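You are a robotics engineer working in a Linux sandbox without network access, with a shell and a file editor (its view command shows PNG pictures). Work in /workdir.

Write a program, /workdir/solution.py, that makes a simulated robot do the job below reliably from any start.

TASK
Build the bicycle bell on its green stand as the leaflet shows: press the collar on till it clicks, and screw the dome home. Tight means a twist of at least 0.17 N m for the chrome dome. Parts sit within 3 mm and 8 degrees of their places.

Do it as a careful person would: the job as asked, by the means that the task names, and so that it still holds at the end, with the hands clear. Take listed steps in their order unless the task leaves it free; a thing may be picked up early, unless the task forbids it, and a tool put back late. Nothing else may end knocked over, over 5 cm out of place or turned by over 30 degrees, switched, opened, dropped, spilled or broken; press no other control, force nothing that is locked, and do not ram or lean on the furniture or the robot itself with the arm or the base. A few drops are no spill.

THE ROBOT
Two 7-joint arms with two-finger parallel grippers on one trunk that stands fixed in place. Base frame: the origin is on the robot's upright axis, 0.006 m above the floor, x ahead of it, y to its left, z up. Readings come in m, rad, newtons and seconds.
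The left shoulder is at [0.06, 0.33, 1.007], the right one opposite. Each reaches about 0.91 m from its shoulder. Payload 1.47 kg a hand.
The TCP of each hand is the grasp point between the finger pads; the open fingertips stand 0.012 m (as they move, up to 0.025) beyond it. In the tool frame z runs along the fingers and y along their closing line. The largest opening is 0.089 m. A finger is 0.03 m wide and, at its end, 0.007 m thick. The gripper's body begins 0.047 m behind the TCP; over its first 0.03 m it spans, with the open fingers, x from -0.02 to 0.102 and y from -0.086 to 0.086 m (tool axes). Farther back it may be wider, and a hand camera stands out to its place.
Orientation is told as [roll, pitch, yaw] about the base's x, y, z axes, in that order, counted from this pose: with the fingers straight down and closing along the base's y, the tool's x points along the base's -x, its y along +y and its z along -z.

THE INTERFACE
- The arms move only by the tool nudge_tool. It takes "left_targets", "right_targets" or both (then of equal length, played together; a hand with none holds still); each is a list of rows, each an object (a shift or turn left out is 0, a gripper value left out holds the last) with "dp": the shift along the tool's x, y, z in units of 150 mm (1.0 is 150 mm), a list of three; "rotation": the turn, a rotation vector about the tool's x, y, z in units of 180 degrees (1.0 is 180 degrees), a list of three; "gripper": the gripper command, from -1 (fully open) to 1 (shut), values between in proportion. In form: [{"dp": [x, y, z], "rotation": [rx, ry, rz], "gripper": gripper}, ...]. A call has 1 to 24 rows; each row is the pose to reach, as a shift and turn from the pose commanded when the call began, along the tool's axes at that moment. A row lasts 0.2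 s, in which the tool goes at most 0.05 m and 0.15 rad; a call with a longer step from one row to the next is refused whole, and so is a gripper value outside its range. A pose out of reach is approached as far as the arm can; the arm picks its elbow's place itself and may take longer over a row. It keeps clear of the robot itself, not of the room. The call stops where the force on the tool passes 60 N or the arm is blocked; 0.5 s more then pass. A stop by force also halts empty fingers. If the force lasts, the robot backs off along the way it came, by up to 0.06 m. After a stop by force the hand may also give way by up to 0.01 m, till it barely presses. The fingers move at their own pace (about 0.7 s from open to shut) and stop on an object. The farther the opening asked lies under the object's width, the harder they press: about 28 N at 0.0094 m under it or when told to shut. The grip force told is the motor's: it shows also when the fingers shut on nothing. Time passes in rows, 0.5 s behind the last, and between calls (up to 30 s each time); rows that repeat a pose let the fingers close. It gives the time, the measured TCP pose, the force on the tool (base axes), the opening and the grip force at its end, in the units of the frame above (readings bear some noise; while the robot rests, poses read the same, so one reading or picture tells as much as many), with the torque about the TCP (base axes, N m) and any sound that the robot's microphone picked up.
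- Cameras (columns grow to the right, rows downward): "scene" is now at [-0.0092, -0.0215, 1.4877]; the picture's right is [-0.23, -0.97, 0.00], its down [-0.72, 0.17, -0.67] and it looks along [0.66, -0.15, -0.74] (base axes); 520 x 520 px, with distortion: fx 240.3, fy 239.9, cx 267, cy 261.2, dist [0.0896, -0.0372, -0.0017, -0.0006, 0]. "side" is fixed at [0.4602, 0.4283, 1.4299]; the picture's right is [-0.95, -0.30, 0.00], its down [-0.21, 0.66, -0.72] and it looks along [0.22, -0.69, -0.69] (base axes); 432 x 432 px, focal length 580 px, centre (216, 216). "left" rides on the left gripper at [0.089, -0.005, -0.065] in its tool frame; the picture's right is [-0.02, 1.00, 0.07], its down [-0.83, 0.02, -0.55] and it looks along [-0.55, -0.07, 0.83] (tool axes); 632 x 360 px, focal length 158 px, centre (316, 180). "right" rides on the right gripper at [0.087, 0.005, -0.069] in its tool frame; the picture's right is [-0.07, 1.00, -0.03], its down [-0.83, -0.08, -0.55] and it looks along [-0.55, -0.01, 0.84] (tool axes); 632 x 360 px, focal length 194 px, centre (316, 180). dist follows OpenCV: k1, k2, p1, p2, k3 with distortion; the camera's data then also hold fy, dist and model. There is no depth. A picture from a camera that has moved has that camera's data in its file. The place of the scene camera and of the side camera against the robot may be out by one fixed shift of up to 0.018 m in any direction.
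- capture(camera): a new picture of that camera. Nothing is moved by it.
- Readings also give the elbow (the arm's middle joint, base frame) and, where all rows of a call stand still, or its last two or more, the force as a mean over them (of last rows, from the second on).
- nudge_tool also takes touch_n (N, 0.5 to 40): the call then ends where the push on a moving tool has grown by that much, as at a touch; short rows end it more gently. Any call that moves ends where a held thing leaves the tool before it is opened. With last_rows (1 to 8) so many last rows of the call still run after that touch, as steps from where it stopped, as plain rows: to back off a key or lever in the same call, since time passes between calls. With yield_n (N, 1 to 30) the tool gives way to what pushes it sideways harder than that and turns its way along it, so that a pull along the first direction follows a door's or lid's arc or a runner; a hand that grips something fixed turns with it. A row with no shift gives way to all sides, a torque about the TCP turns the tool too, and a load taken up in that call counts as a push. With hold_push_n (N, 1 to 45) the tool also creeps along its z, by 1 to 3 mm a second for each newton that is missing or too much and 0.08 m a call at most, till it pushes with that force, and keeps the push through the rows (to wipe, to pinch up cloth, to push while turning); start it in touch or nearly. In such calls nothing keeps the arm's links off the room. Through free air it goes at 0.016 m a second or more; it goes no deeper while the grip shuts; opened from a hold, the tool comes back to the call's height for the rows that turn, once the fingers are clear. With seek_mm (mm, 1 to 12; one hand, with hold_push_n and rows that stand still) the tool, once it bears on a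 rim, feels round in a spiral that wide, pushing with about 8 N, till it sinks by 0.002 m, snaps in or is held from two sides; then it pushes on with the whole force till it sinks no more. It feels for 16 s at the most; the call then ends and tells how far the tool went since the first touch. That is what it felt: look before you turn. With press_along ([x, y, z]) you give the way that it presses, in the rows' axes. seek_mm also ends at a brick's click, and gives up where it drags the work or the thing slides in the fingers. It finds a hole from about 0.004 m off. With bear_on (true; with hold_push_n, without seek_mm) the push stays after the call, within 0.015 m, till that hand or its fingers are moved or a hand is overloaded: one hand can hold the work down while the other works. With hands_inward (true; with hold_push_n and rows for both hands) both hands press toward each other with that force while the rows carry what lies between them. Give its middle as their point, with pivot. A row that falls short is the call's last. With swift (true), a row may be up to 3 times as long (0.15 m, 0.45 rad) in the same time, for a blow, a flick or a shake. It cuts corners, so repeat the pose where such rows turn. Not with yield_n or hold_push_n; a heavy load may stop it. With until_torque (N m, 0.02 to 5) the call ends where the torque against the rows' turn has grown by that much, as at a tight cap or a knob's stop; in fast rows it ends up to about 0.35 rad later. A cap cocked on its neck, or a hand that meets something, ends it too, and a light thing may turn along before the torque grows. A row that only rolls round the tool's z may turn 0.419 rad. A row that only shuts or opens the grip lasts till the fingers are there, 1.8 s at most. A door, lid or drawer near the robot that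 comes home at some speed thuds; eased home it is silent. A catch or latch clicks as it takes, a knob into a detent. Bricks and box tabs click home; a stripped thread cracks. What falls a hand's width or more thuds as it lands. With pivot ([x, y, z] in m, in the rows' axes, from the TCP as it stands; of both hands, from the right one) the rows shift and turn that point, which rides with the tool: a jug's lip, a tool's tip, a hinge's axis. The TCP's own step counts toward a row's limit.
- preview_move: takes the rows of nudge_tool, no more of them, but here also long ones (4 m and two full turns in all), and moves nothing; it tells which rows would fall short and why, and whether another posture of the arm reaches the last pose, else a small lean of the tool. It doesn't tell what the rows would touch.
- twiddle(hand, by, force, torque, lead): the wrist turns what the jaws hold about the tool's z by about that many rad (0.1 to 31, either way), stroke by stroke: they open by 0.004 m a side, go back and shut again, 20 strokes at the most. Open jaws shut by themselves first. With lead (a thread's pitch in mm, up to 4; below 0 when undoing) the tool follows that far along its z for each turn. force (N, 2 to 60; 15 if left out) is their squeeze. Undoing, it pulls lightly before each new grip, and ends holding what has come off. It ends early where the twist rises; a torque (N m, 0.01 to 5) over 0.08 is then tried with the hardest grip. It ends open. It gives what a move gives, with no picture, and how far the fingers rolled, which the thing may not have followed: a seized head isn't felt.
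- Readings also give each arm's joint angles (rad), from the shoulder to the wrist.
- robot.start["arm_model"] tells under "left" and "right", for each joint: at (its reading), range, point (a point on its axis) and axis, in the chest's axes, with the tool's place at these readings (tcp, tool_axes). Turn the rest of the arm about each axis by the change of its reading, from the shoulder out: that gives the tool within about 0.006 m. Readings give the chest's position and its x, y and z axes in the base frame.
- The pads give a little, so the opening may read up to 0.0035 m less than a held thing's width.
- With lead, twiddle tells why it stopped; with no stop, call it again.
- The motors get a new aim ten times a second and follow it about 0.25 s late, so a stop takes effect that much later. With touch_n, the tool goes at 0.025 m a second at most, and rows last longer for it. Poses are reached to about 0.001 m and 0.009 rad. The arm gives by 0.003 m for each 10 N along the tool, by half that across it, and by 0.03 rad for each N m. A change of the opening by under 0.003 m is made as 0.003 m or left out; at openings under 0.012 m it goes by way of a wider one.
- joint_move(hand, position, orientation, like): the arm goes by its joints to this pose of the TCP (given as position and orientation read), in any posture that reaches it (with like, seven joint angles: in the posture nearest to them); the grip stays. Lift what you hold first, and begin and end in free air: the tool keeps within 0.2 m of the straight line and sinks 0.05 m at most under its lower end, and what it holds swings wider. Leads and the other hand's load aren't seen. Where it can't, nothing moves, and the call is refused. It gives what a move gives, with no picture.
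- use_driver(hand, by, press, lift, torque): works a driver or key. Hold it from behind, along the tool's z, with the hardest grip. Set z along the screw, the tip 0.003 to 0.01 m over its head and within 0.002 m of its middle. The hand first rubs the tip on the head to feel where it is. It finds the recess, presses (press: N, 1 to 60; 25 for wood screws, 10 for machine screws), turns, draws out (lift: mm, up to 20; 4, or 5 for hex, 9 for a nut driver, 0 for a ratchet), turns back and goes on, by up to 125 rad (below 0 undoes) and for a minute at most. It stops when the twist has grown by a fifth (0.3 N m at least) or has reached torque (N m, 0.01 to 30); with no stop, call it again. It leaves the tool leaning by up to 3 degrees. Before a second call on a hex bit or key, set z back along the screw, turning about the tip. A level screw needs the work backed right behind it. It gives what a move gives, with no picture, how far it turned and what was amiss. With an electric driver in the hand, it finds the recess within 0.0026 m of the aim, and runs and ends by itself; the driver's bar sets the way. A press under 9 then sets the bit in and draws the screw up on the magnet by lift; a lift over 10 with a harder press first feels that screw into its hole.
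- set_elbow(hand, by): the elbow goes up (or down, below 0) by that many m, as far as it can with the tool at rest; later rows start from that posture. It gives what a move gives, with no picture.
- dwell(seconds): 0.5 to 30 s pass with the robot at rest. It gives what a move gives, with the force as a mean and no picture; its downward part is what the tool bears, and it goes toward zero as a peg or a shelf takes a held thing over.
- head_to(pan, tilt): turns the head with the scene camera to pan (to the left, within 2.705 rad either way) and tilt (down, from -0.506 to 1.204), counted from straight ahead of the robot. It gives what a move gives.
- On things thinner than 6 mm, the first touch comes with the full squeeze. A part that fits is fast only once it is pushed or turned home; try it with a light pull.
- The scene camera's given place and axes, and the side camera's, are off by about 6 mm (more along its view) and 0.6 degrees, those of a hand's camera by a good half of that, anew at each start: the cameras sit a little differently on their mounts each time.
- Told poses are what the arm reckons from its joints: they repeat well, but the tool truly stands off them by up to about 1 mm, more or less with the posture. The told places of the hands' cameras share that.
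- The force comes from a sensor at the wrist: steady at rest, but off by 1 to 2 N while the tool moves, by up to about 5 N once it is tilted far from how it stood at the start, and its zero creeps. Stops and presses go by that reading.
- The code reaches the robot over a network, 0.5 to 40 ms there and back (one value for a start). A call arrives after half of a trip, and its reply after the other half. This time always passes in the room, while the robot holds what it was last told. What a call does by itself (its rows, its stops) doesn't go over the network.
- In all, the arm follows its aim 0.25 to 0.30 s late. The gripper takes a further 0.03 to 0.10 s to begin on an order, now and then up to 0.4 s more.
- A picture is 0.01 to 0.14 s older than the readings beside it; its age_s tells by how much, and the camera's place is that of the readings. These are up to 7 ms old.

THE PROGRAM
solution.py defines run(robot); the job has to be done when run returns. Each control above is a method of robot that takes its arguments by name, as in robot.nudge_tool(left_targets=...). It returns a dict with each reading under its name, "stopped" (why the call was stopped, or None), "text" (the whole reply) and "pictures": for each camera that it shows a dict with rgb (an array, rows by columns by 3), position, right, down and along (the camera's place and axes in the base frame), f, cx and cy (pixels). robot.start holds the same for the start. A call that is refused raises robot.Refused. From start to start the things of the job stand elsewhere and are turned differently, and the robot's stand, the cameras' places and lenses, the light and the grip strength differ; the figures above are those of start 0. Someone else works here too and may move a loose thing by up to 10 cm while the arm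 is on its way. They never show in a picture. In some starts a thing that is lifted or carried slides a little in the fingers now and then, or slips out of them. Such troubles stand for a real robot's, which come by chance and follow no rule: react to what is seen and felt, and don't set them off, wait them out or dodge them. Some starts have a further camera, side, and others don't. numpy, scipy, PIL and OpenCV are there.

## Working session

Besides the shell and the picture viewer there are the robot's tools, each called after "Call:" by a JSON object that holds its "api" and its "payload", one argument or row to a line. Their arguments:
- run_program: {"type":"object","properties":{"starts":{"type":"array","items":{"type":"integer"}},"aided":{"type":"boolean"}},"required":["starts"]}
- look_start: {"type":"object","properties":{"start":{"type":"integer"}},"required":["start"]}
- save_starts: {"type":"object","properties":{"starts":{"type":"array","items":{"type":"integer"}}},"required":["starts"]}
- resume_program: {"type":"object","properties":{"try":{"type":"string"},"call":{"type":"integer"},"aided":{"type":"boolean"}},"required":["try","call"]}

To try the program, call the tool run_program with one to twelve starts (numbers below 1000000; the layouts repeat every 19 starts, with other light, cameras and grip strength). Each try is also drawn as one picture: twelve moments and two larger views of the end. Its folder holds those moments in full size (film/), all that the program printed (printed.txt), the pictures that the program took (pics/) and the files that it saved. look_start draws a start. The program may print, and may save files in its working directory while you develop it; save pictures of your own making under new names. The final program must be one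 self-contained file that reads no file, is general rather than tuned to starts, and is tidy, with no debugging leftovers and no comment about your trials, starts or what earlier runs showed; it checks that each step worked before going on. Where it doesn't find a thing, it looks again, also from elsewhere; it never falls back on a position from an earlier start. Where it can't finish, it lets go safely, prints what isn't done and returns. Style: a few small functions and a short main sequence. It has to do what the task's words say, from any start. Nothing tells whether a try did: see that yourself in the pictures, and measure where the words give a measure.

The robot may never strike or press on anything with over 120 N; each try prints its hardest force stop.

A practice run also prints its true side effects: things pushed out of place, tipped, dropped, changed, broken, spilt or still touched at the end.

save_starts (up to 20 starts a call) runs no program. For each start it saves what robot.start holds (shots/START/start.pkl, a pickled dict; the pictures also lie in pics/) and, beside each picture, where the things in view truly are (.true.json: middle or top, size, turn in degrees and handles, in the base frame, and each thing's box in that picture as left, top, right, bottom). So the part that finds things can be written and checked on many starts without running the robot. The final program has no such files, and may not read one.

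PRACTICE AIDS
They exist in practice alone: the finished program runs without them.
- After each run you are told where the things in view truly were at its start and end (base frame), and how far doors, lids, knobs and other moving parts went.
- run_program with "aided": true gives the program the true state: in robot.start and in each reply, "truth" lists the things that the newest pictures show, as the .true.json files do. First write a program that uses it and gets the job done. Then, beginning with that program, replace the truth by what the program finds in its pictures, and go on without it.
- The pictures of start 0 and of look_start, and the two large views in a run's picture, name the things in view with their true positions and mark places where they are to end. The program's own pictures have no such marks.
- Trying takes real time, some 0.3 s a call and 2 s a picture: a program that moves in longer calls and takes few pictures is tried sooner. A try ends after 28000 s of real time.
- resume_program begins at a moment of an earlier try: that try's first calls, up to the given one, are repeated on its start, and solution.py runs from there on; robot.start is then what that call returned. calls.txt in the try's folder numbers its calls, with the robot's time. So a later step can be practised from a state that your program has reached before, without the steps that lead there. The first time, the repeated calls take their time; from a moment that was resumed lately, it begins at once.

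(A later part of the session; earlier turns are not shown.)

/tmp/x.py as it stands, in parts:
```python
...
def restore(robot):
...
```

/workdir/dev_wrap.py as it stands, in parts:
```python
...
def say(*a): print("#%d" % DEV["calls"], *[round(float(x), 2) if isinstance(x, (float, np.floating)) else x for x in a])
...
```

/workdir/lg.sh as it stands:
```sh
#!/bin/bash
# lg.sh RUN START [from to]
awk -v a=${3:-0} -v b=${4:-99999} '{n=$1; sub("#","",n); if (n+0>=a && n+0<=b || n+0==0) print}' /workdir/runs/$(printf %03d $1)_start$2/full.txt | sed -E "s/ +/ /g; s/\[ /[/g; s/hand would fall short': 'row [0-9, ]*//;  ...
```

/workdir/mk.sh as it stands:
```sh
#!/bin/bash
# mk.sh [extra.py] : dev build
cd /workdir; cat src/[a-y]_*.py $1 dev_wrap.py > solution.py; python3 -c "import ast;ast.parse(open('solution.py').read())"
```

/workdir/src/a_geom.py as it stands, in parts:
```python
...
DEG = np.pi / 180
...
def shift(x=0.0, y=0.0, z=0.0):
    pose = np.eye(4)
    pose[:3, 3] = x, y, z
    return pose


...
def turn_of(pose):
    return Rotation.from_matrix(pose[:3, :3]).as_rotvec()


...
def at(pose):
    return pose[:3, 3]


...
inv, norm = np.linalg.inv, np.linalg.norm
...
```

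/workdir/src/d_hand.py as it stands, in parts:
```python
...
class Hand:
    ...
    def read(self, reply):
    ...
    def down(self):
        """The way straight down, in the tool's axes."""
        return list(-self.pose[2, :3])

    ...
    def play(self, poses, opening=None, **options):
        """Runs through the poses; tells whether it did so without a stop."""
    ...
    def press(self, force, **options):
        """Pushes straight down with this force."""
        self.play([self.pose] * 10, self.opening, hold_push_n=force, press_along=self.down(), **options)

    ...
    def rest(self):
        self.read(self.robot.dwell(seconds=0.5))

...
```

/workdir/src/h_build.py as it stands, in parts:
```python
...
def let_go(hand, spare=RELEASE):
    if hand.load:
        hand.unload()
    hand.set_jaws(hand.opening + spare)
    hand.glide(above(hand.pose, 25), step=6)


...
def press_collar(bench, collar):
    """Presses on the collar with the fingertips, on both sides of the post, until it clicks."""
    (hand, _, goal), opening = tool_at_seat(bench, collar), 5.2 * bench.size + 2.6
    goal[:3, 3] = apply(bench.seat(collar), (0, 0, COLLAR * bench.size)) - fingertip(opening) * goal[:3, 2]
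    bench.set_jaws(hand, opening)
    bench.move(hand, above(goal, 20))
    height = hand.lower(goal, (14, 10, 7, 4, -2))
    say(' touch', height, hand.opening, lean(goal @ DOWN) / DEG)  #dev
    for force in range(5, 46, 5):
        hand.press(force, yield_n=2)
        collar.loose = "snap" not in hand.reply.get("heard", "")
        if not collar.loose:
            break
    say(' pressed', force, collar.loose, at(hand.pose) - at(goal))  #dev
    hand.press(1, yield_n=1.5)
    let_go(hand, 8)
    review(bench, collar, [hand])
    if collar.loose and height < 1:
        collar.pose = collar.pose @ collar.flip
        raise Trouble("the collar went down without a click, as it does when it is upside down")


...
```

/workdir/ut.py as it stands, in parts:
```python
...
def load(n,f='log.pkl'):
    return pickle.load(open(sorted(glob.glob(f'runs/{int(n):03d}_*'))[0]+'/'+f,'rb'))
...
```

```bash
cd /workdir && for d in runs/053* runs/054*; do echo $d; ls $d; cut -c1-200 $d/full.txt | head -45; done; W=160 ./lg.sh 52 82 | grep -n -i "touch \|pressed" | head -20
```

```text
runs/053_start82
calls.txt
film
film.png
full.txt
log.pkl
printed.txt
solution.py
#2 left [0. 0. 0.] [-0.  0. -0.] [0.5 0.4 0.9] [-0.04  0.04  0.02] 7.6 0.3 None
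#3 5 [ 1.1 -0.2 -0.3] [-0.11 -0.06 -0.06] [-1.6  1.5  5.9] [-0.01  0.08  0.02] 7.6 0.0 None
#4 10 [ 1.1  0.  -0.4] [-0.29 -0.29 -0.06] [-1.5  1.2 10.2] [-0.02  0.08  0.02] 7.6 0.3 None
#5 15 [ 1.1  0.1 -0.6] [-0.63 -0.46 -0.  ] [-1.9  1.2 15.2] [-0.02  0.09  0.02] 7.9 1.2 None
#6 20 [ 0.8  0.1 -0.7] [-1.03 -0.74 -0.06] [-0.4  0.5 19.9] [-0.03  0.06  0.02] 7.9 0.5 None
#7 25 [ 0.6  0.  -0.6] [-1.32 -1.26 -0.07] [-0.4  0.3 24.5] [-0.03  0.07  0.01] 4.3 12.7 None
#8 30 [ 0.3  0.2 -0.7] [-1.55 -1.49 -0.07] [ 1.2 -0.1 29. ] [-0.05  0.03  0.01] 4.3 26.3 None
#9 35 [ 0.2  0.3 -0.8] [-1.83 -1.66 -0.08] [-1.1  1.  35.5] [-0.06  0.09  0.01] 4.3 26.1 None
   #10 nudge_tool stopped in row 10 (left hand): the arm was blocked (hand on something outside); the comman {} 
#10 40 [ 0.1  0.4 -0.6] [-2.01 -1.95 -0.08] [-2.1  1.3  3.7] [-0.05  0.12  0.01] 4.3 26.2 None
stopped in row 10 (left hand): the arm was blocked (hand on something outside); the commanded pose is now the measured one
   #11 nudge_tool stopped in row 10 (left hand): the arm was blocked (hand on something outside); the comman {} 
#11 45 [ 1.4 -0.5 -0.7] [-3.44 -3.09 -0.14] [-2.4  1.   3.8] [-0.06  0.14  0.01] 4.3 26.9 None
stopped in row 10 (left hand): the arm was blocked (hand on something outside); the commanded pose is now the measured one
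#12 1 [ 1.6 -0.5 -0.6] [-3.44 -3.09 -0.19] [-2.7  0.5  0.9] [-0.07  0.13  0.01] 4.3 26.0 None
#13 12 [ 3.1 -1.  -0.3] [-3.96 -3.38 -0.22] [-6.5  3.4 14.9] [0.   0.2  0.01] 4.3 26.7 None
#14 rest [ 3.2 -1.  -0.3] [-3.96 -3.38 -0.22] [-6.6  3.4 14.8] [0.   0.17 0.01] 4.3 26.4 None
#15 1 [ 3.1 -0.9 -0.3] [-3.73 -3.26 -0.21] [ 2.  -1.8  0.8] [-0.1   0.03  0.  ] 4.3 25.9 None
#16 14 [ 3.2 -0.9 -0.3] [-4.07 -3.43 -0.22] [-8.1  3.3 19.2] [0.01 0.22 0.  ] 4.3 26.2 None
#17 rest [ 3.3 -0.9 -0.3] [-4.07 -3.43 -0.22] [-7.8  3.2 19.1] [0.02 0.24 0.01] 4.3 26.5 None
#18 1 [ 3.2 -0.8 -0.3] [-3.73 -3.26 -0.26] [ 2.3 -1.7  1.4] [-0.12  0.03  0.01] 4.3 26.7 None
#19 16 [ 3.6 -1.  -0.3] [-4.13 -3.49 -0.17] [-7.7  3.3 20.3] [0.04 0.22 0.01] 4.3 26.6 None
#20 rest [ 3.8 -0.9 -0.5] [-4.13 -3.49 -0.17] [-7.3  3.2 20.3] [0.03 0.25 0.01] 4.3 26.1 None
#21 1 [ 3.4 -0.6 -0.5] [-3.73 -3.15 -0.2 ] [ 2.8 -0.6  1.8] [-0.07  0.03  0.02] 4.3 26.3 None
#22 17.5 [ 4.4 -1.4 -0.4] [-4.24 -3.55 -0.23] [-7.   4.5 22.7] [0.03 0.25 0.01] 4.3 26.4 None
#23 rest [ 4.5 -1.4 -0.4] [-4.24 -3.55 -0.23] [-6.9  4.4 22.7] [0.03 0.23 0.01] 4.3 26.3 None
#24 1 [ 3.2 -0.9 -0.3] [-3.61 -3.2  -0.2 ] [2.6 0.1 1.1] [-0.13 -0.01  0.01] 4.3 26.5 None
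runs/054_start82
calls.txt
film
film.png
full.txt
log.pkl
printed.txt
solution.py
#2 (None, {'yield_n': 2}) [0. 0. 0.] [-0.  0. -0.] [0.5 0.4 0.9] 7.6 0.3 None
#3 5 [ 1.  -0.2 -0.3] [-0.11 -0.06 -0.06] [-1.3  1.   5.7] 7.6 0.0 None
#4 15 [ 1.1  0.  -0.6] [-0.52 -0.46 -0.06] [-1.7  1.  14.4] 7.9 0.1 None
#5 25 [ 1.  -0.3 -0.6] [-1.15 -1.09 -0.01] [-1.2  0.7 25.7] 4.3 13.3 None
#6 30 [ 0.8 -0.3 -0.6] [-1.55 -1.37 -0.07] [ 0.5  0.1 30.6] 4.3 12.9 None
#7 1 [-2.3  1.3 -0.2] [ 0.06 -0.06 -0.06] [ 1.1 -0.1  1.3] 4.3 13.1 None
   #16 nudge_tool stopped in row 6 (left hand): the force on the tool changed by as much as was asked; the c {} 
   #17 nudge_tool stopped in row 5 (left hand): the force on the tool changed by as much as was asked; the c {} 
#17 (7.6, {'yield_n': 2}) [-0.2 -0.2 -0.3] [ 0.17  0.06 -0.06] [-0.3  0.4  1.5] 7.9 0.1 None
#18 5 [ 0.  -0.5 -0.4] [ 0.06 -0.06 -0.06] [-2.2  1.4  6.1] 8.3 0.9 None
#19 15 [-0.3 -0.2 -0.6] [ 0.23 -0.29 -0.11] [-1.3  0.6 14.1] 7.9 0.1 None
#20 25 [-0.6 -0.2 -1.5] [ 0.57 -0.35 -0.17] [-1.   1.  24.6] 6.8 13.7 None
#21 30 [-0.7 -0.2 -1.6] [ 0.29 -0.46 -0.23] [ 0.2  0.5 29.4] 6.8 14.1 None
#22 1 [-3.8  1.1 -0.2] [ 1.55  0.57 -0.12] [ 2.4 -1.5  1. ] 4.3 11.0 None
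   #31 nudge_tool stopped in row 4 (left hand): the force on the tool changed by as much as was asked; the c {} 
   #32 nudge_tool stopped in row 4 (left hand): the force on the tool changed by as much as was asked; the c {} 
#32 (None, {}) [-0.3 -0.6  3.1] [-0.06  0.11 -0.06] [-0.1  0.6  1.4] 7.9 0.5 None
#33 5 [-0.2 -0.7  3.1] [-0.11 -0.11  0.  ] [-1.   0.2  4.5] 7.9 0.2 None
#34 15 [ 0.5 -0.7  3.3] [-0.34 -0.17 -0.06] [-4.2  2.3 15.3] 8.3 1.6 None
#35 25 [ 0.9 -0.9  3.3] [-0.52 -0.29 -0.  ] [-7.   4.4 24.7] 8.6 2.0 None
#36 30 [ 1.3 -1.   3.3] [-0.52 -0.29 -0.  ] [-9.6  5.8 30. ] 8.6 3.3 None
#37 1 [-0.3  0.1  3. ] [-0.06  0.06 -0.  ] [0.1 0.6 0.9] 7.9 0.0 None
   #46 nudge_tool stopped in row 5 (left hand): the force on the tool changed by as much as was asked; the c {} 
   #47 nudge_tool stopped in row 6 (left hand): the force on the tool changed by as much as was asked; the c {} 
#47 (None, {'yield_n': 5}) [0.4 0.3 3.3] [ 0.06  0.11 -0.06] [-0.5  0.7  1.5] 7.9 0.3 None
#48 5 [1.2 0.1 3.5] [ 0.    0.06 -0.06] [-1.5  1.2  4.8] 7.9 0.8 None
#49 15 [ 2.1 -0.4  3.6] [-0.4  -0.29  0.  ] [-4.9  2.4 15.2] 8.3 1.3 None
#50 25 [-0.1 -0.7  2.8] [-0.34 -0.17  0.  ] [-6.7  2.2 25.1] 9.4 2.0 None
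#51 30 [-3.6 -2.1  1.7] [-0.92 -0.75  0.05] [-4.1 -0.6 30.1] 7.2 6.7 None
   #52 nudge_tool stopped in row 7 (left hand): the held thing left the tool; the commanded pose is now the  {} 
#52 45 [-2.5 -1.3  0.9] [-1.66 -0.8   0.05] [-0.9  1.9  6. ] 8.3 0.1 None
#53 1 [-4.  -2.6  2.4] [-1.32 -0.75  0.17] [0.2 0.2 0.6] 7.6 0.0 None
   #62 nudge_tool stopped in row 5 (left hand): the force on the tool changed by as much as was asked; the c {} 
   #63 nudge_tool stopped in row 5 (left hand): the force on the tool changed by as much as was asked; the c {} 
49: #243 nudge_tool row 10: touch {} 
114: #484 nudge_tool row 8: touch c {} 
115: #485 nudge_tool row 5: touch c {} 
116:#485 touch 2.32 7.6 0.0
119:#494 pressed 45 True [1.48 -0.7 1.92]
127: #524 nudge_tool row 7: touch c {} 
128: #525 nudge_tool row 7: touch c {} 
129:#525 touch 2.12 7.6 0.0
131:#534 pressed 45 True [-0.39 -0.19 1.82]
139: #565 nudge_tool row 7: touch c {} 
140: #566 nudge_tool row 6: touch c {} 
141:#566 touch 2.02 7.9 0.0
144:#575 pressed 45 True [0.58 -0.62 2.02]
166: #639 nudge_tool row 8: touch c {} 
167: #640 nudge_tool row 7: touch c {} 
168:#640 touch 2.12 7.6 0.0
171:#649 pressed 45 True [2.2 0.22 1.72]
193: #713 nudge_tool row 8: touch c {} 
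194: #714 nudge_tool row 5: touch c {} 
195:#714 touch 1.82 7.6 0.0
```

```bash
cd /workdir && cat dev_wrap.py | head -70; cat > /tmp/pc.py <<'E'
import pickle,sys,glob
import numpy as np
for d in sorted(sum((glob.glob(f'runs/{int(r):03d}_*') for r in sys.argv[1:]),[])):
    try: L=pickle.load(open(d+'/log.pkl','rb'))
    except Exception as e: print(d,e); continue
    print(d,type(L),len(L), type(L[0]) if isinstance(L,list) else L.keys()); 
    if isinstance(L,list): print([type(x) if not isinstance(x,(str,int)) else x for x in L[5]] if not isinstance(L[5],dict) else L[5].keys())
    break
E
python3 /tmp/pc.py 52
```

```text
# ---- development wrapper
import pickle, traceback, sys
np.set_printoptions(precision=2, suppress=True, linewidth=200)
LOG = []
DEV = {"calls": 0, "truth": {}, "bench": None}
class Spy:
    def __init__(s, robot):
        s._r = robot; s.start = robot.start; s.Refused = robot.Refused; s.note(robot.start)
    def note(s, r):
        if r.get("truth"):
            names = {t["name"] for t in r["truth"]}
            for n in names:
                new = [t for t in r["truth"] if t["name"] == n]
                if len(new) >= len(DEV["truth"].get(n, [])): DEV["truth"][n] = new
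        DEV["last"] = r
    def __getattr__(s, name):
        def call(**kw):
            DEV["calls"] += 1
            r = getattr(s._r, name)(**kw); s.note(r)
            extra = {k: v for k, v in r.items() if k not in s.start and k not in ("truth", "pictures", "text", "stopped") and "mean" not in k and "joints allow" not in k and "stopped in" not in k and "so far" not in k and "still pressing" not in k}
            if name != "capture" and "every row" not in r["text"] and (extra or r.get("stopped")): print("   #%d" % DEV["calls"], name, (r.get("stopped") or "")[:90], str(extra)[:400], [np.round(r.get(k + "_joint angles", []), 1) for k in ("left", "right") if k + "_targets" in kw and "short" in str(extra) + str(r.get("stopped"))] or "")
            return r
        return call
def say(*a): print("#%d" % DEV["calls"], *[round(float(x), 2) if isinstance(x, (float, np.floating)) else x for x in a])
NAMES={'lever':'thumb lever','spring':'lever spring','cog':'cog','spinner':'spinner','ring':'striker ring','collar':'collar','dome':'chrome dome'}
def check(part, pose=None):
    pose = part.pose if pose is None else pose
    if pose is None: return "none"
    s = "%s lean %.0f" % (apply(inv(DEV["bench"].board_pose), at(pose)).round(1), lean(pose) / DEG)
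    T = DEV["truth"].get(NAMES[part.name]); m = apply(pose, part.shape.middle)
    if not T: return s
    t = min(T, key=lambda t: norm(1000 * np.array(t["centre"]) - m))
    return s + " | true d %s tilt %s" % ((1000 * np.array(t["centre"]) - m).round(1), t["tilt"])
_look = Hand.look
def look(self):
    v = _look(self); b = DEV["bench"]; r = DEV["last"]
    pic = dict(r["pictures"][self.side]); pic["rgb"] = cv2.imencode(".png", pic["rgb"])[1]
    v.n = len(LOG)
    LOG.append(dict(call=DEV["calls"], tag="/".join(f.name for f in traceback.extract_stack()[-6:-1]), side=self.side, pic=pic, w=self.opening, truth=r.get("truth"),
                    stand=b.pose, board=b.board_pose, size=b.size, parts=[None if p.lost else p.pose for p in b.parts], fitted=[p.fitted for p in b.parts], edge=b.next_edge, joints=self.reply[self.side + "_joint angles"], load=b.parts.index(self.load) if self.load else None, grip=self.grip,
                    told_mount=self.told_mount, errors=[(h.mount_error, h.arm_error) for h in b.hands]))
    return v
Hand.look = look
_init = Bench.__init__
def init(self, robot): DEV["bench"] = self; _init(self, robot)
Bench.__init__ = init
_run = run
def run(robot):
    import io; out = sys.stdout; sys.stdout = buf = io.StringIO()
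    try: _run(Spy(robot))
    except Exception: traceback.print_exc(file=sys.stdout)
    finally:
        sys.stdout = out; text = buf.getvalue(); open("full.txt", "w").write(text)
        print("\n".join(l[:200] for l in text.splitlines() if any(w in l for w in ("Trouble", "Error", "Not done", "built")))[-500:])
        b = DEV["bench"]
        pickle.dump(dict(views=LOG, start=dict(b.robot.start), truth=DEV["truth"], errors=[(h.mount_error, h.arm_error) for h in b.hands], stand=b.pose, board=b.board_pose, size=b.size), open("log.pkl", "wb"))
runs/052_start45 <class 'dict'> 7 dict_keys(['views', 'start', 'truth', 'errors', 'stand', 'board', 'size'])
```

```bash
cd /workdir && for d in runs/052_* runs/040_* ; do echo -n "$d: "; grep -h " touch [-0-9]\| pressed " $d/full.txt | cut -c1-60 | sed 's/^#[0-9]* *//' | tr '\n' '|' | cut -c1-200; echo; done; head -3 runs/052_start82/calls.txt | cut -c1-300; sed -n 490,492p runs/052_start82/calls.txt | cut -c1-600; grep -n "COLLAR" src/*.py | head
```

```text
runs/052_start45: touch 0.99 7.2 0.0|pressed 25 False [-0.72 -0.37 -0.41]|

runs/052_start72: touch 1.97 7.6 0.0|pressed 15 False [-0.68 -0.19  0.37]|

runs/052_start78: touch 1.51 7.2 0.0|pressed 15 False [-0.03 -0.26 -0.19]|

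runs/052_start79: touch 2.23 7.9 0.0|pressed 20 False [-0.42  0.15  0.73]|

runs/052_start82: touch 2.32 7.6 0.0|pressed 45 True [ 1.48 -0.7   1.92]|touch 2.12 7.6 0.0|pressed 45 True [-0.39 -0.19  1.82]|touch 2.02 7.9 0.0|pressed 45 True [ 0.58 -0.62  2.02]|touch 2.12 7.6 0.0|pressed 45 True 

runs/052_start88: touch 1.81 7.2 0.0|pressed 30 False [-1.01  0.54 -0.39]|

runs/052_start89: touch 2.32 8.1 0.0|pressed 5 False [0.05 0.73 1.02]|

runs/052_start90: touch 2.24 7.6 0.0|pressed 20 False [-0.26 -0.48  0.74]|

runs/052_start91: touch 2.01 7.0 0.0|pressed 40 False [-0.8  -0.66  1.11]|

runs/052_start92: touch 2.79 7.6 0.0|pressed 30 False [-0.99 -1.08  0.59]|

runs/040_start78: 
runs/040_start79: touch 2.23 6.8 0.0|pressed 20 False [-0.09 -0.08  0.63]|

runs/040_start82: touch 2.07 7.6 0.0|pressed 40 False [-0.87  1.17  0.97]|

1 5.9 s joint_move
2 11.2 s joint_move
3 15.8 s nudge_tool
490 976.7 s nudge_tool
491 979.2 s nudge_tool
492 981.8 s nudge_tool
src/b_kit.py:9:SPINNER_ARM, BAR, COLLAR = 17.2, 14.5, 7.6
src/b_kit.py:114:        Part("collar", size, [lathe((6.05, 0), (6.05, COLLAR))], (3.1, COLLAR),
src/b_kit.py:115:             [((0, 0, 5.3), across, 12), ((0, 0, 1.8), across, 12), ((0, 2.5, COLLAR / 2), flat, COLLAR)],
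src/h_build.py:164:    goal[:3, 3] = apply(bench.seat(collar), (0, 0, COLLAR * bench.size)) - fingertip(opening) * goal[:3, 2]
```

```bash
cd /workdir && cp /tmp/x0.py /tmp/x.py && cat >> /tmp/x.py <<'F'

def run(robot):
    bench = restore(robot)
    hand = bench.hands[0] if bench.hands[0].opening < 20 else bench.hands[1]
    hand.rest()
    p0 = hand.pose
    hand.free_force = np.zeros(3)
    def show(tag):
        say(tag, at(hand.pose) - at(p0), turn_of(inv(p0) @ hand.pose) / DEG, hand.force, hand.torque, hand.opening, hand.reply[hand.side + "_gripper_force"], hand.reply.get("heard"))
    show("start")
    for force in (5, 10, 15, 20, 25, 30, 35, 40, 45):
        sideways = (hand.force - hand.free_force)[:2]
        hand.play([shift(*0.2 * sideways) @ hand.pose] * (10 if force < 45 else 20), hold_push_n=force, press_along=hand.down())
        show(force)
        if "snap" in hand.reply.get("heard", ""): break
    hand.press(1, yield_n=1.5)
    show(1)
F
./mk.sh /tmp/x.py
```

```text
(no output)
```

Call:
{"api": "resume_program", "payload": {
  "try": "052_start82",
  "call": 485,
  "aided": true
}}

```text
start 82: the program ran to its end; ended at 996 s after 13 calls; force stops 0; side effects: bell base is still touched; bell collar is still touched; picture: runs/055_start82/film.png
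truly, at the start (base frame, m): thumb lever middle [0.597, -0.025, 0.745], turned -30.0 degrees; lever spring middle [0.693, 0.116, 0.754], turned -168.0 degrees; cog middle [0.624, 0.099, 0.754], turned -112.0 degrees; spinner middle [0.75, 0.079, 0.754], turned -101.0 degrees; striker ring middle [0.658, -0.059, 0.754], turned 115.0 degrees; chrome dome middle [0.788, -0.123, 0.755], turned 61.0 degrees; black lock nut middle [0.537, 0.322, 0.754], turned -77.0 degrees; lock washer middle [0.515, 0.375, 0.755], turned -77.0 degrees; hub cone middle [0.598, 0.336, 0.755], turned -77.0 degrees; bell base middle [0.678, 0.029, 0.786], turned -76.0 degrees; snap ring middle [0.571, 0.408, 0.755], turned -77.0 degrees; bicycle bell board middle [0.675, 0.028, 0.744], turned -76.0 degrees; driver middle [0.667, 0.362, 0.756], turned -77.0 degrees; hub sprocket middle [0.533, 0.495, 0.754], turned -77.0 degrees; ball cage middle [0.652, 0.444, 0.756], turned -77.0 degrees
truly, at the end (base frame, m): thumb lever middle [0.657, 0.033, 0.813], turned -77.0 degrees; lever spring middle [0.662, 0.028, 0.809], turned -170.0 degrees; spinner middle [0.68, 0.029, 0.813], turned -77.0 degrees; striker ring middle [0.676, 0.044, 0.818], turned 68.0 degrees; striker ring middle [0.684, 0.013, 0.818], turned 92.0 degrees; collar middle [0.68, 0.029, 0.821], turned 55.0 degrees; chrome dome middle [0.788, -0.123, 0.755], turned 61.0 degrees; bell base middle [0.679, 0.029, 0.786], turned -77.0 degrees; bicycle bell board middle [0.676, 0.028, 0.744], turned -76.0 degrees; leaflet middle [0.884, 0.117, 0.866], turned -78.0 degrees; driver middle [0.667, 0.362, 0.756], turned -77.0 degrees; snap ring middle [0.571, 0.408, 0.755], turned -77.0 degrees
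```

```bash
cd /workdir && cut -c1-200 runs/055*/full.txt
```

```text
#3 start [0. 0. 0.] [-0.  0. -0.] [0.5 0.3 0.9] [-0.04  0.06  0.02] 7.6 0.2 None
#4 5 [ 1.   0.  -0.5] [-0.11 -0.06  0.  ] [-0.7  0.3  4.6] [-0.06  0.04  0.02] 7.6 0.1 None
#5 10 [ 1.   0.  -0.6] [-0.23 -0.17  0.  ] [-1.1  1.   9.2] [-0.05  0.06  0.02] 7.6 0.1 None
#6 15 [ 1.4  0.  -0.8] [-0.34 -0.29  0.  ] [-4.1  2.6 15.5] [-0.01  0.17  0.02] 8.3 1.7 None
#7 20 [ 1.1 -0.8 -0.6] [-0.74 -0.34 -0.06] [-4.6  2.4 19.8] [0.02 0.14 0.01] 4.3 12.7 None
#8 25 [ 1.1 -0.7 -0.6] [-0.92 -0.8  -0.06] [-5.   2.3 24.6] [0.03 0.17 0.01] 4.3 13.0 None
#9 30 [ 1.1 -0.8 -0.7] [-1.15 -0.86 -0.01] [-6.6  3.6 30.5] [0.04 0.17 0.02] 4.3 12.4 None
#10 35 [ 1.2 -0.8 -0.8] [-1.43 -1.09 -0.01] [-7.6  4.  36.1] [0.05 0.24 0.01] 4.3 11.9 None
#11 40 [ 1.1 -0.8 -0.8] [-1.72 -1.37 -0.13] [-5.   3.  39.8] [0.04 0.18 0.02] 4.3 12.9 None
   #12 nudge_tool stopped in row 20 (left hand): the arm was blocked (hand on something outside); the comman {} 
#12 45 [ 1.2 -0.8 -0.4] [-1.83 -1.49 -0.08] [-2.6  1.2  4.2] [-0.02  0.13  0.01] 4.3 12.8 None
#13 1 [ 1.2 -0.8 -0.4] [-1.72 -1.49 -0.07] [0.8 0.2 1.1] [-0.06  0.07  0.01] 4.3 26.2 None
```

```bash
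cd /workdir && cp /tmp/x0.py /tmp/x.py && cat >> /tmp/x.py <<'F'

def run(robot):
    bench = restore(robot)
    hand = bench.hands[0] if bench.hands[0].opening < 20 else bench.hands[1]
    hand.rest()
    p0 = hand.pose
    def show(tag):
        say(tag, at(hand.pose) - at(p0), turn_of(inv(p0) @ hand.pose) / DEG, hand.force, hand.torque, hand.opening, hand.reply[hand.side + "_gripper_force"], hand.reply.get("heard"))
    show("start")
    for force in (5, 10, 45):
        hand.press(force, yield_n=2)
        show(force)
        if "snap" in hand.reply.get("heard", ""): break
    hand.press(1, yield_n=1.5)
    show(1)
    let_go(hand, 8)
    show("up")
F
./mk.sh /tmp/x.py
```

```text
(no output)
```

Call:
{"api": "resume_program", "payload": {
  "try": "052_start82",
  "call": 485,
  "aided": true
}}

```text
start 82: the program ran to its end; ended at 982 s after 9 calls; force stops 0; side effects: none; picture: runs/056_start82/film.png
truly, at the start (base frame, m): thumb lever middle [0.597, -0.025, 0.745], turned -30.0 degrees; lever spring middle [0.693, 0.116, 0.754], turned -168.0 degrees; cog middle [0.624, 0.099, 0.754], turned -112.0 degrees; spinner middle [0.75, 0.079, 0.754], turned -101.0 degrees; striker ring middle [0.658, -0.059, 0.754], turned 115.0 degrees; chrome dome middle [0.788, -0.123, 0.755], turned 61.0 degrees; black lock nut middle [0.537, 0.322, 0.754], turned -77.0 degrees; lock washer middle [0.515, 0.375, 0.755], turned -77.0 degrees; hub cone middle [0.598, 0.336, 0.755], turned -77.0 degrees; bell base middle [0.678, 0.029, 0.786], turned -76.0 degrees; snap ring middle [0.571, 0.408, 0.755], turned -77.0 degrees; bicycle bell board middle [0.675, 0.028, 0.744], turned -76.0 degrees; driver middle [0.667, 0.362, 0.756],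 turned -77.0 degrees; hub sprocket middle [0.533, 0.495, 0.754], turned -77.0 degrees; ball cage middle [0.652, 0.444, 0.756], turned -77.0 degrees
truly, at the end (base frame, m): thumb lever middle [0.658, 0.033, 0.813], turned -77.0 degrees; lever spring middle [0.663, 0.027, 0.809], turned -169.0 degrees; spinner middle [0.68, 0.029, 0.813], turned -77.0 degrees; striker ring middle [0.676, 0.044, 0.818], turned 69.0 degrees; striker ring middle [0.685, 0.013, 0.818], turned 92.0 degrees; collar middle [0.68, 0.029, 0.82], turned 54.0 degrees; chrome dome middle [0.788, -0.123, 0.755], turned 61.0 degrees; bell base middle [0.679, 0.029, 0.786], turned -76.0 degrees; bicycle bell board middle [0.675, 0.028, 0.744], turned -76.0 degrees; leaflet middle [0.884, 0.117, 0.866], turned -78.0 degrees; driver middle [0.667, 0.362, 0.756], turned -77.0 degrees; snap ring middle [0.571, 0.408, 0.755], turned -77.0 degrees
```

Call:
{"api": "resume_program", "payload": {
  "try": "052_start82",
  "call": 525,
  "aided": true
}}

```text
start 82: the program ran to its end; ended at 1064 s after 9 calls; force stops 0; side effects: none; picture: runs/057_start82/film.png
truly, at the start (base frame, m): thumb lever middle [0.597, -0.025, 0.745], turned -30.0 degrees; lever spring middle [0.693, 0.116, 0.754], turned -168.0 degrees; cog middle [0.624, 0.099, 0.754], turned -112.0 degrees; spinner middle [0.75, 0.079, 0.754], turned -101.0 degrees; striker ring middle [0.658, -0.059, 0.754], turned 115.0 degrees; chrome dome middle [0.788, -0.123, 0.755], turned 61.0 degrees; black lock nut middle [0.537, 0.322, 0.754], turned -77.0 degrees; lock washer middle [0.515, 0.375, 0.755], turned -77.0 degrees; hub cone middle [0.598, 0.336, 0.755], turned -77.0 degrees; bell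 base middle [0.678, 0.029, 0.786], turned -76.0 degrees; snap ring middle [0.571, 0.408, 0.755], turned -77.0 degrees; bicycle bell board middle [0.675, 0.028, 0.744], turned -76.0 degrees; driver middle [0.667, 0.362, 0.756], turned -77.0 degrees; hub sprocket middle [0.533, 0.495, 0.754], turned -77.0 degrees; ball cage middle [0.652, 0.444, 0.756], turned -77.0 degrees
truly, at the end (base frame, m): thumb lever middle [0.659, 0.032, 0.813], turned -77.0 degrees; lever spring middle [0.664, 0.027, 0.809], turned -170.0 degrees; spinner middle [0.682, 0.028, 0.813], turned -77.0 degrees; striker ring middle [0.678, 0.043, 0.818], turned 68.0 degrees; striker ring middle [0.686, 0.012, 0.818], turned 92.0 degrees; collar middle [0.682, 0.028, 0.82], turned 56.0 degrees; chrome dome middle [0.788, -0.123, 0.755], turned 61.0 degrees; bell base middle [0.68, 0.028, 0.786], turned -77.0 degrees; bicycle bell board middle [0.675, 0.028, 0.744], turned -76.0 degrees; leaflet middle [0.884, 0.117, 0.866], turned -78.0 degrees; hub cone middle [0.598, 0.336, 0.755], turned -77.0 degrees; driver middle [0.667, 0.362, 0.756], turned -77.0 degrees; snap ring middle [0.571, 0.408, 0.755], turned -77.0 degrees
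```

```bash
cd /workdir && cut -c1-200 runs/05[67]*/full.txt
```

```text
#3 start [0. 0. 0.] [-0.  0. -0.] [0.5 0.5 1. ] [-0.07  0.05  0.02] 7.6 0.2 None
#4 5 [ 0.8 -0.2 -0.5] [-0.11 -0.06  0.  ] [-1.9  1.5  5.8] [-0.01  0.1   0.01] 7.6 0.1 None
#5 10 [ 1.   0.  -0.7] [-0.34 -0.29  0.  ] [-1.2  1.3 10.2] [-0.06  0.09  0.01] 7.6 0.0 None
   #6 nudge_tool stopped in row 10 (left hand): the arm was blocked (hand on something outside); the comman {'heard': 'snap'} 
#6 45 [ 1.8 -1.2 -1.7] [-1.66 -1.49 -0.07] [-2.   1.2  3.5] [-0.03  0.11  0.01] 4.3 11.3 snap
#7 1 [ 1.8 -1.2 -1.6] [-1.55 -1.49 -0.07] [0.7 0.1 0.8] [-0.04  0.07  0.01] 4.3 26.8 None
#9 up [ 2.1 -1.1 23.3] [-1.55 -1.49 -0.07] [0.4 0.4 0.5] [-0.05  0.07  0.01] 11.9 0.1 None
#3 start [0. 0. 0.] [-0. -0.  0.] [0.3 0.7 1. ] [-0.1   0.05  0.02] 7.6 0.0 None
#4 5 [ 0.5 -0.1 -0.4] [ 0.11  0.06 -0.  ] [-1.   1.3  4.9] [-0.07  0.08  0.02] 7.6 0.8 None
#5 10 [ 0.5 -0.2 -0.5] [ 0.17  0.29 -0.12] [-0.6  0.8  8.9] [-0.1   0.09  0.02] 7.6 0.4 None
   #6 nudge_tool stopped in row 10 (left hand): the arm was blocked (hand on something outside); the comman {'heard': 'snap'} 
#6 45 [-0.1 -0.7 -1.7] [ 0.98  1.2  -0.3 ] [-3.2  1.8  4.2] [-0.03  0.11  0.01] 4.3 12.7 snap
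#7 1 [-0.1 -0.7 -1.6] [ 0.86  1.2  -0.3 ] [0.3 0.3 0.7] [-0.07  0.03  0.02] 4.3 26.4 None
#9 up [-0.8 -1.2 23.5] [ 0.86  1.2  -0.3 ] [0.3 0.4 0.7] [-0.05  0.05  0.01] 11.9 0.0 None
```

```bash
cd /workdir && python3 - <<'E'
p='src/h_build.py'; s=open(p).read()
s=s.replace('''    """Presses on the collar with the fingertips, on both sides of the post, until it clicks."""''','''    """Settles the fingertips on the collar, on both sides of the post, and clicks it home with one firm push."""''')
s=s.replace("    for force in range(5, 46, 5):\n        hand.press(force, yield_n=2)","    for force in (5, 10, 45):\n        hand.press(force, yield_n=2)")
s=s.replace("say(' pressed', force, collar.loose, at(hand.pose) - at(goal))","say(' pressed', force, collar.loose, at(hand.pose) - at(goal), hand.opening, hand.force)")
open(p,'w').write(s)
E
./mk.sh
```

```text
(no output)
```

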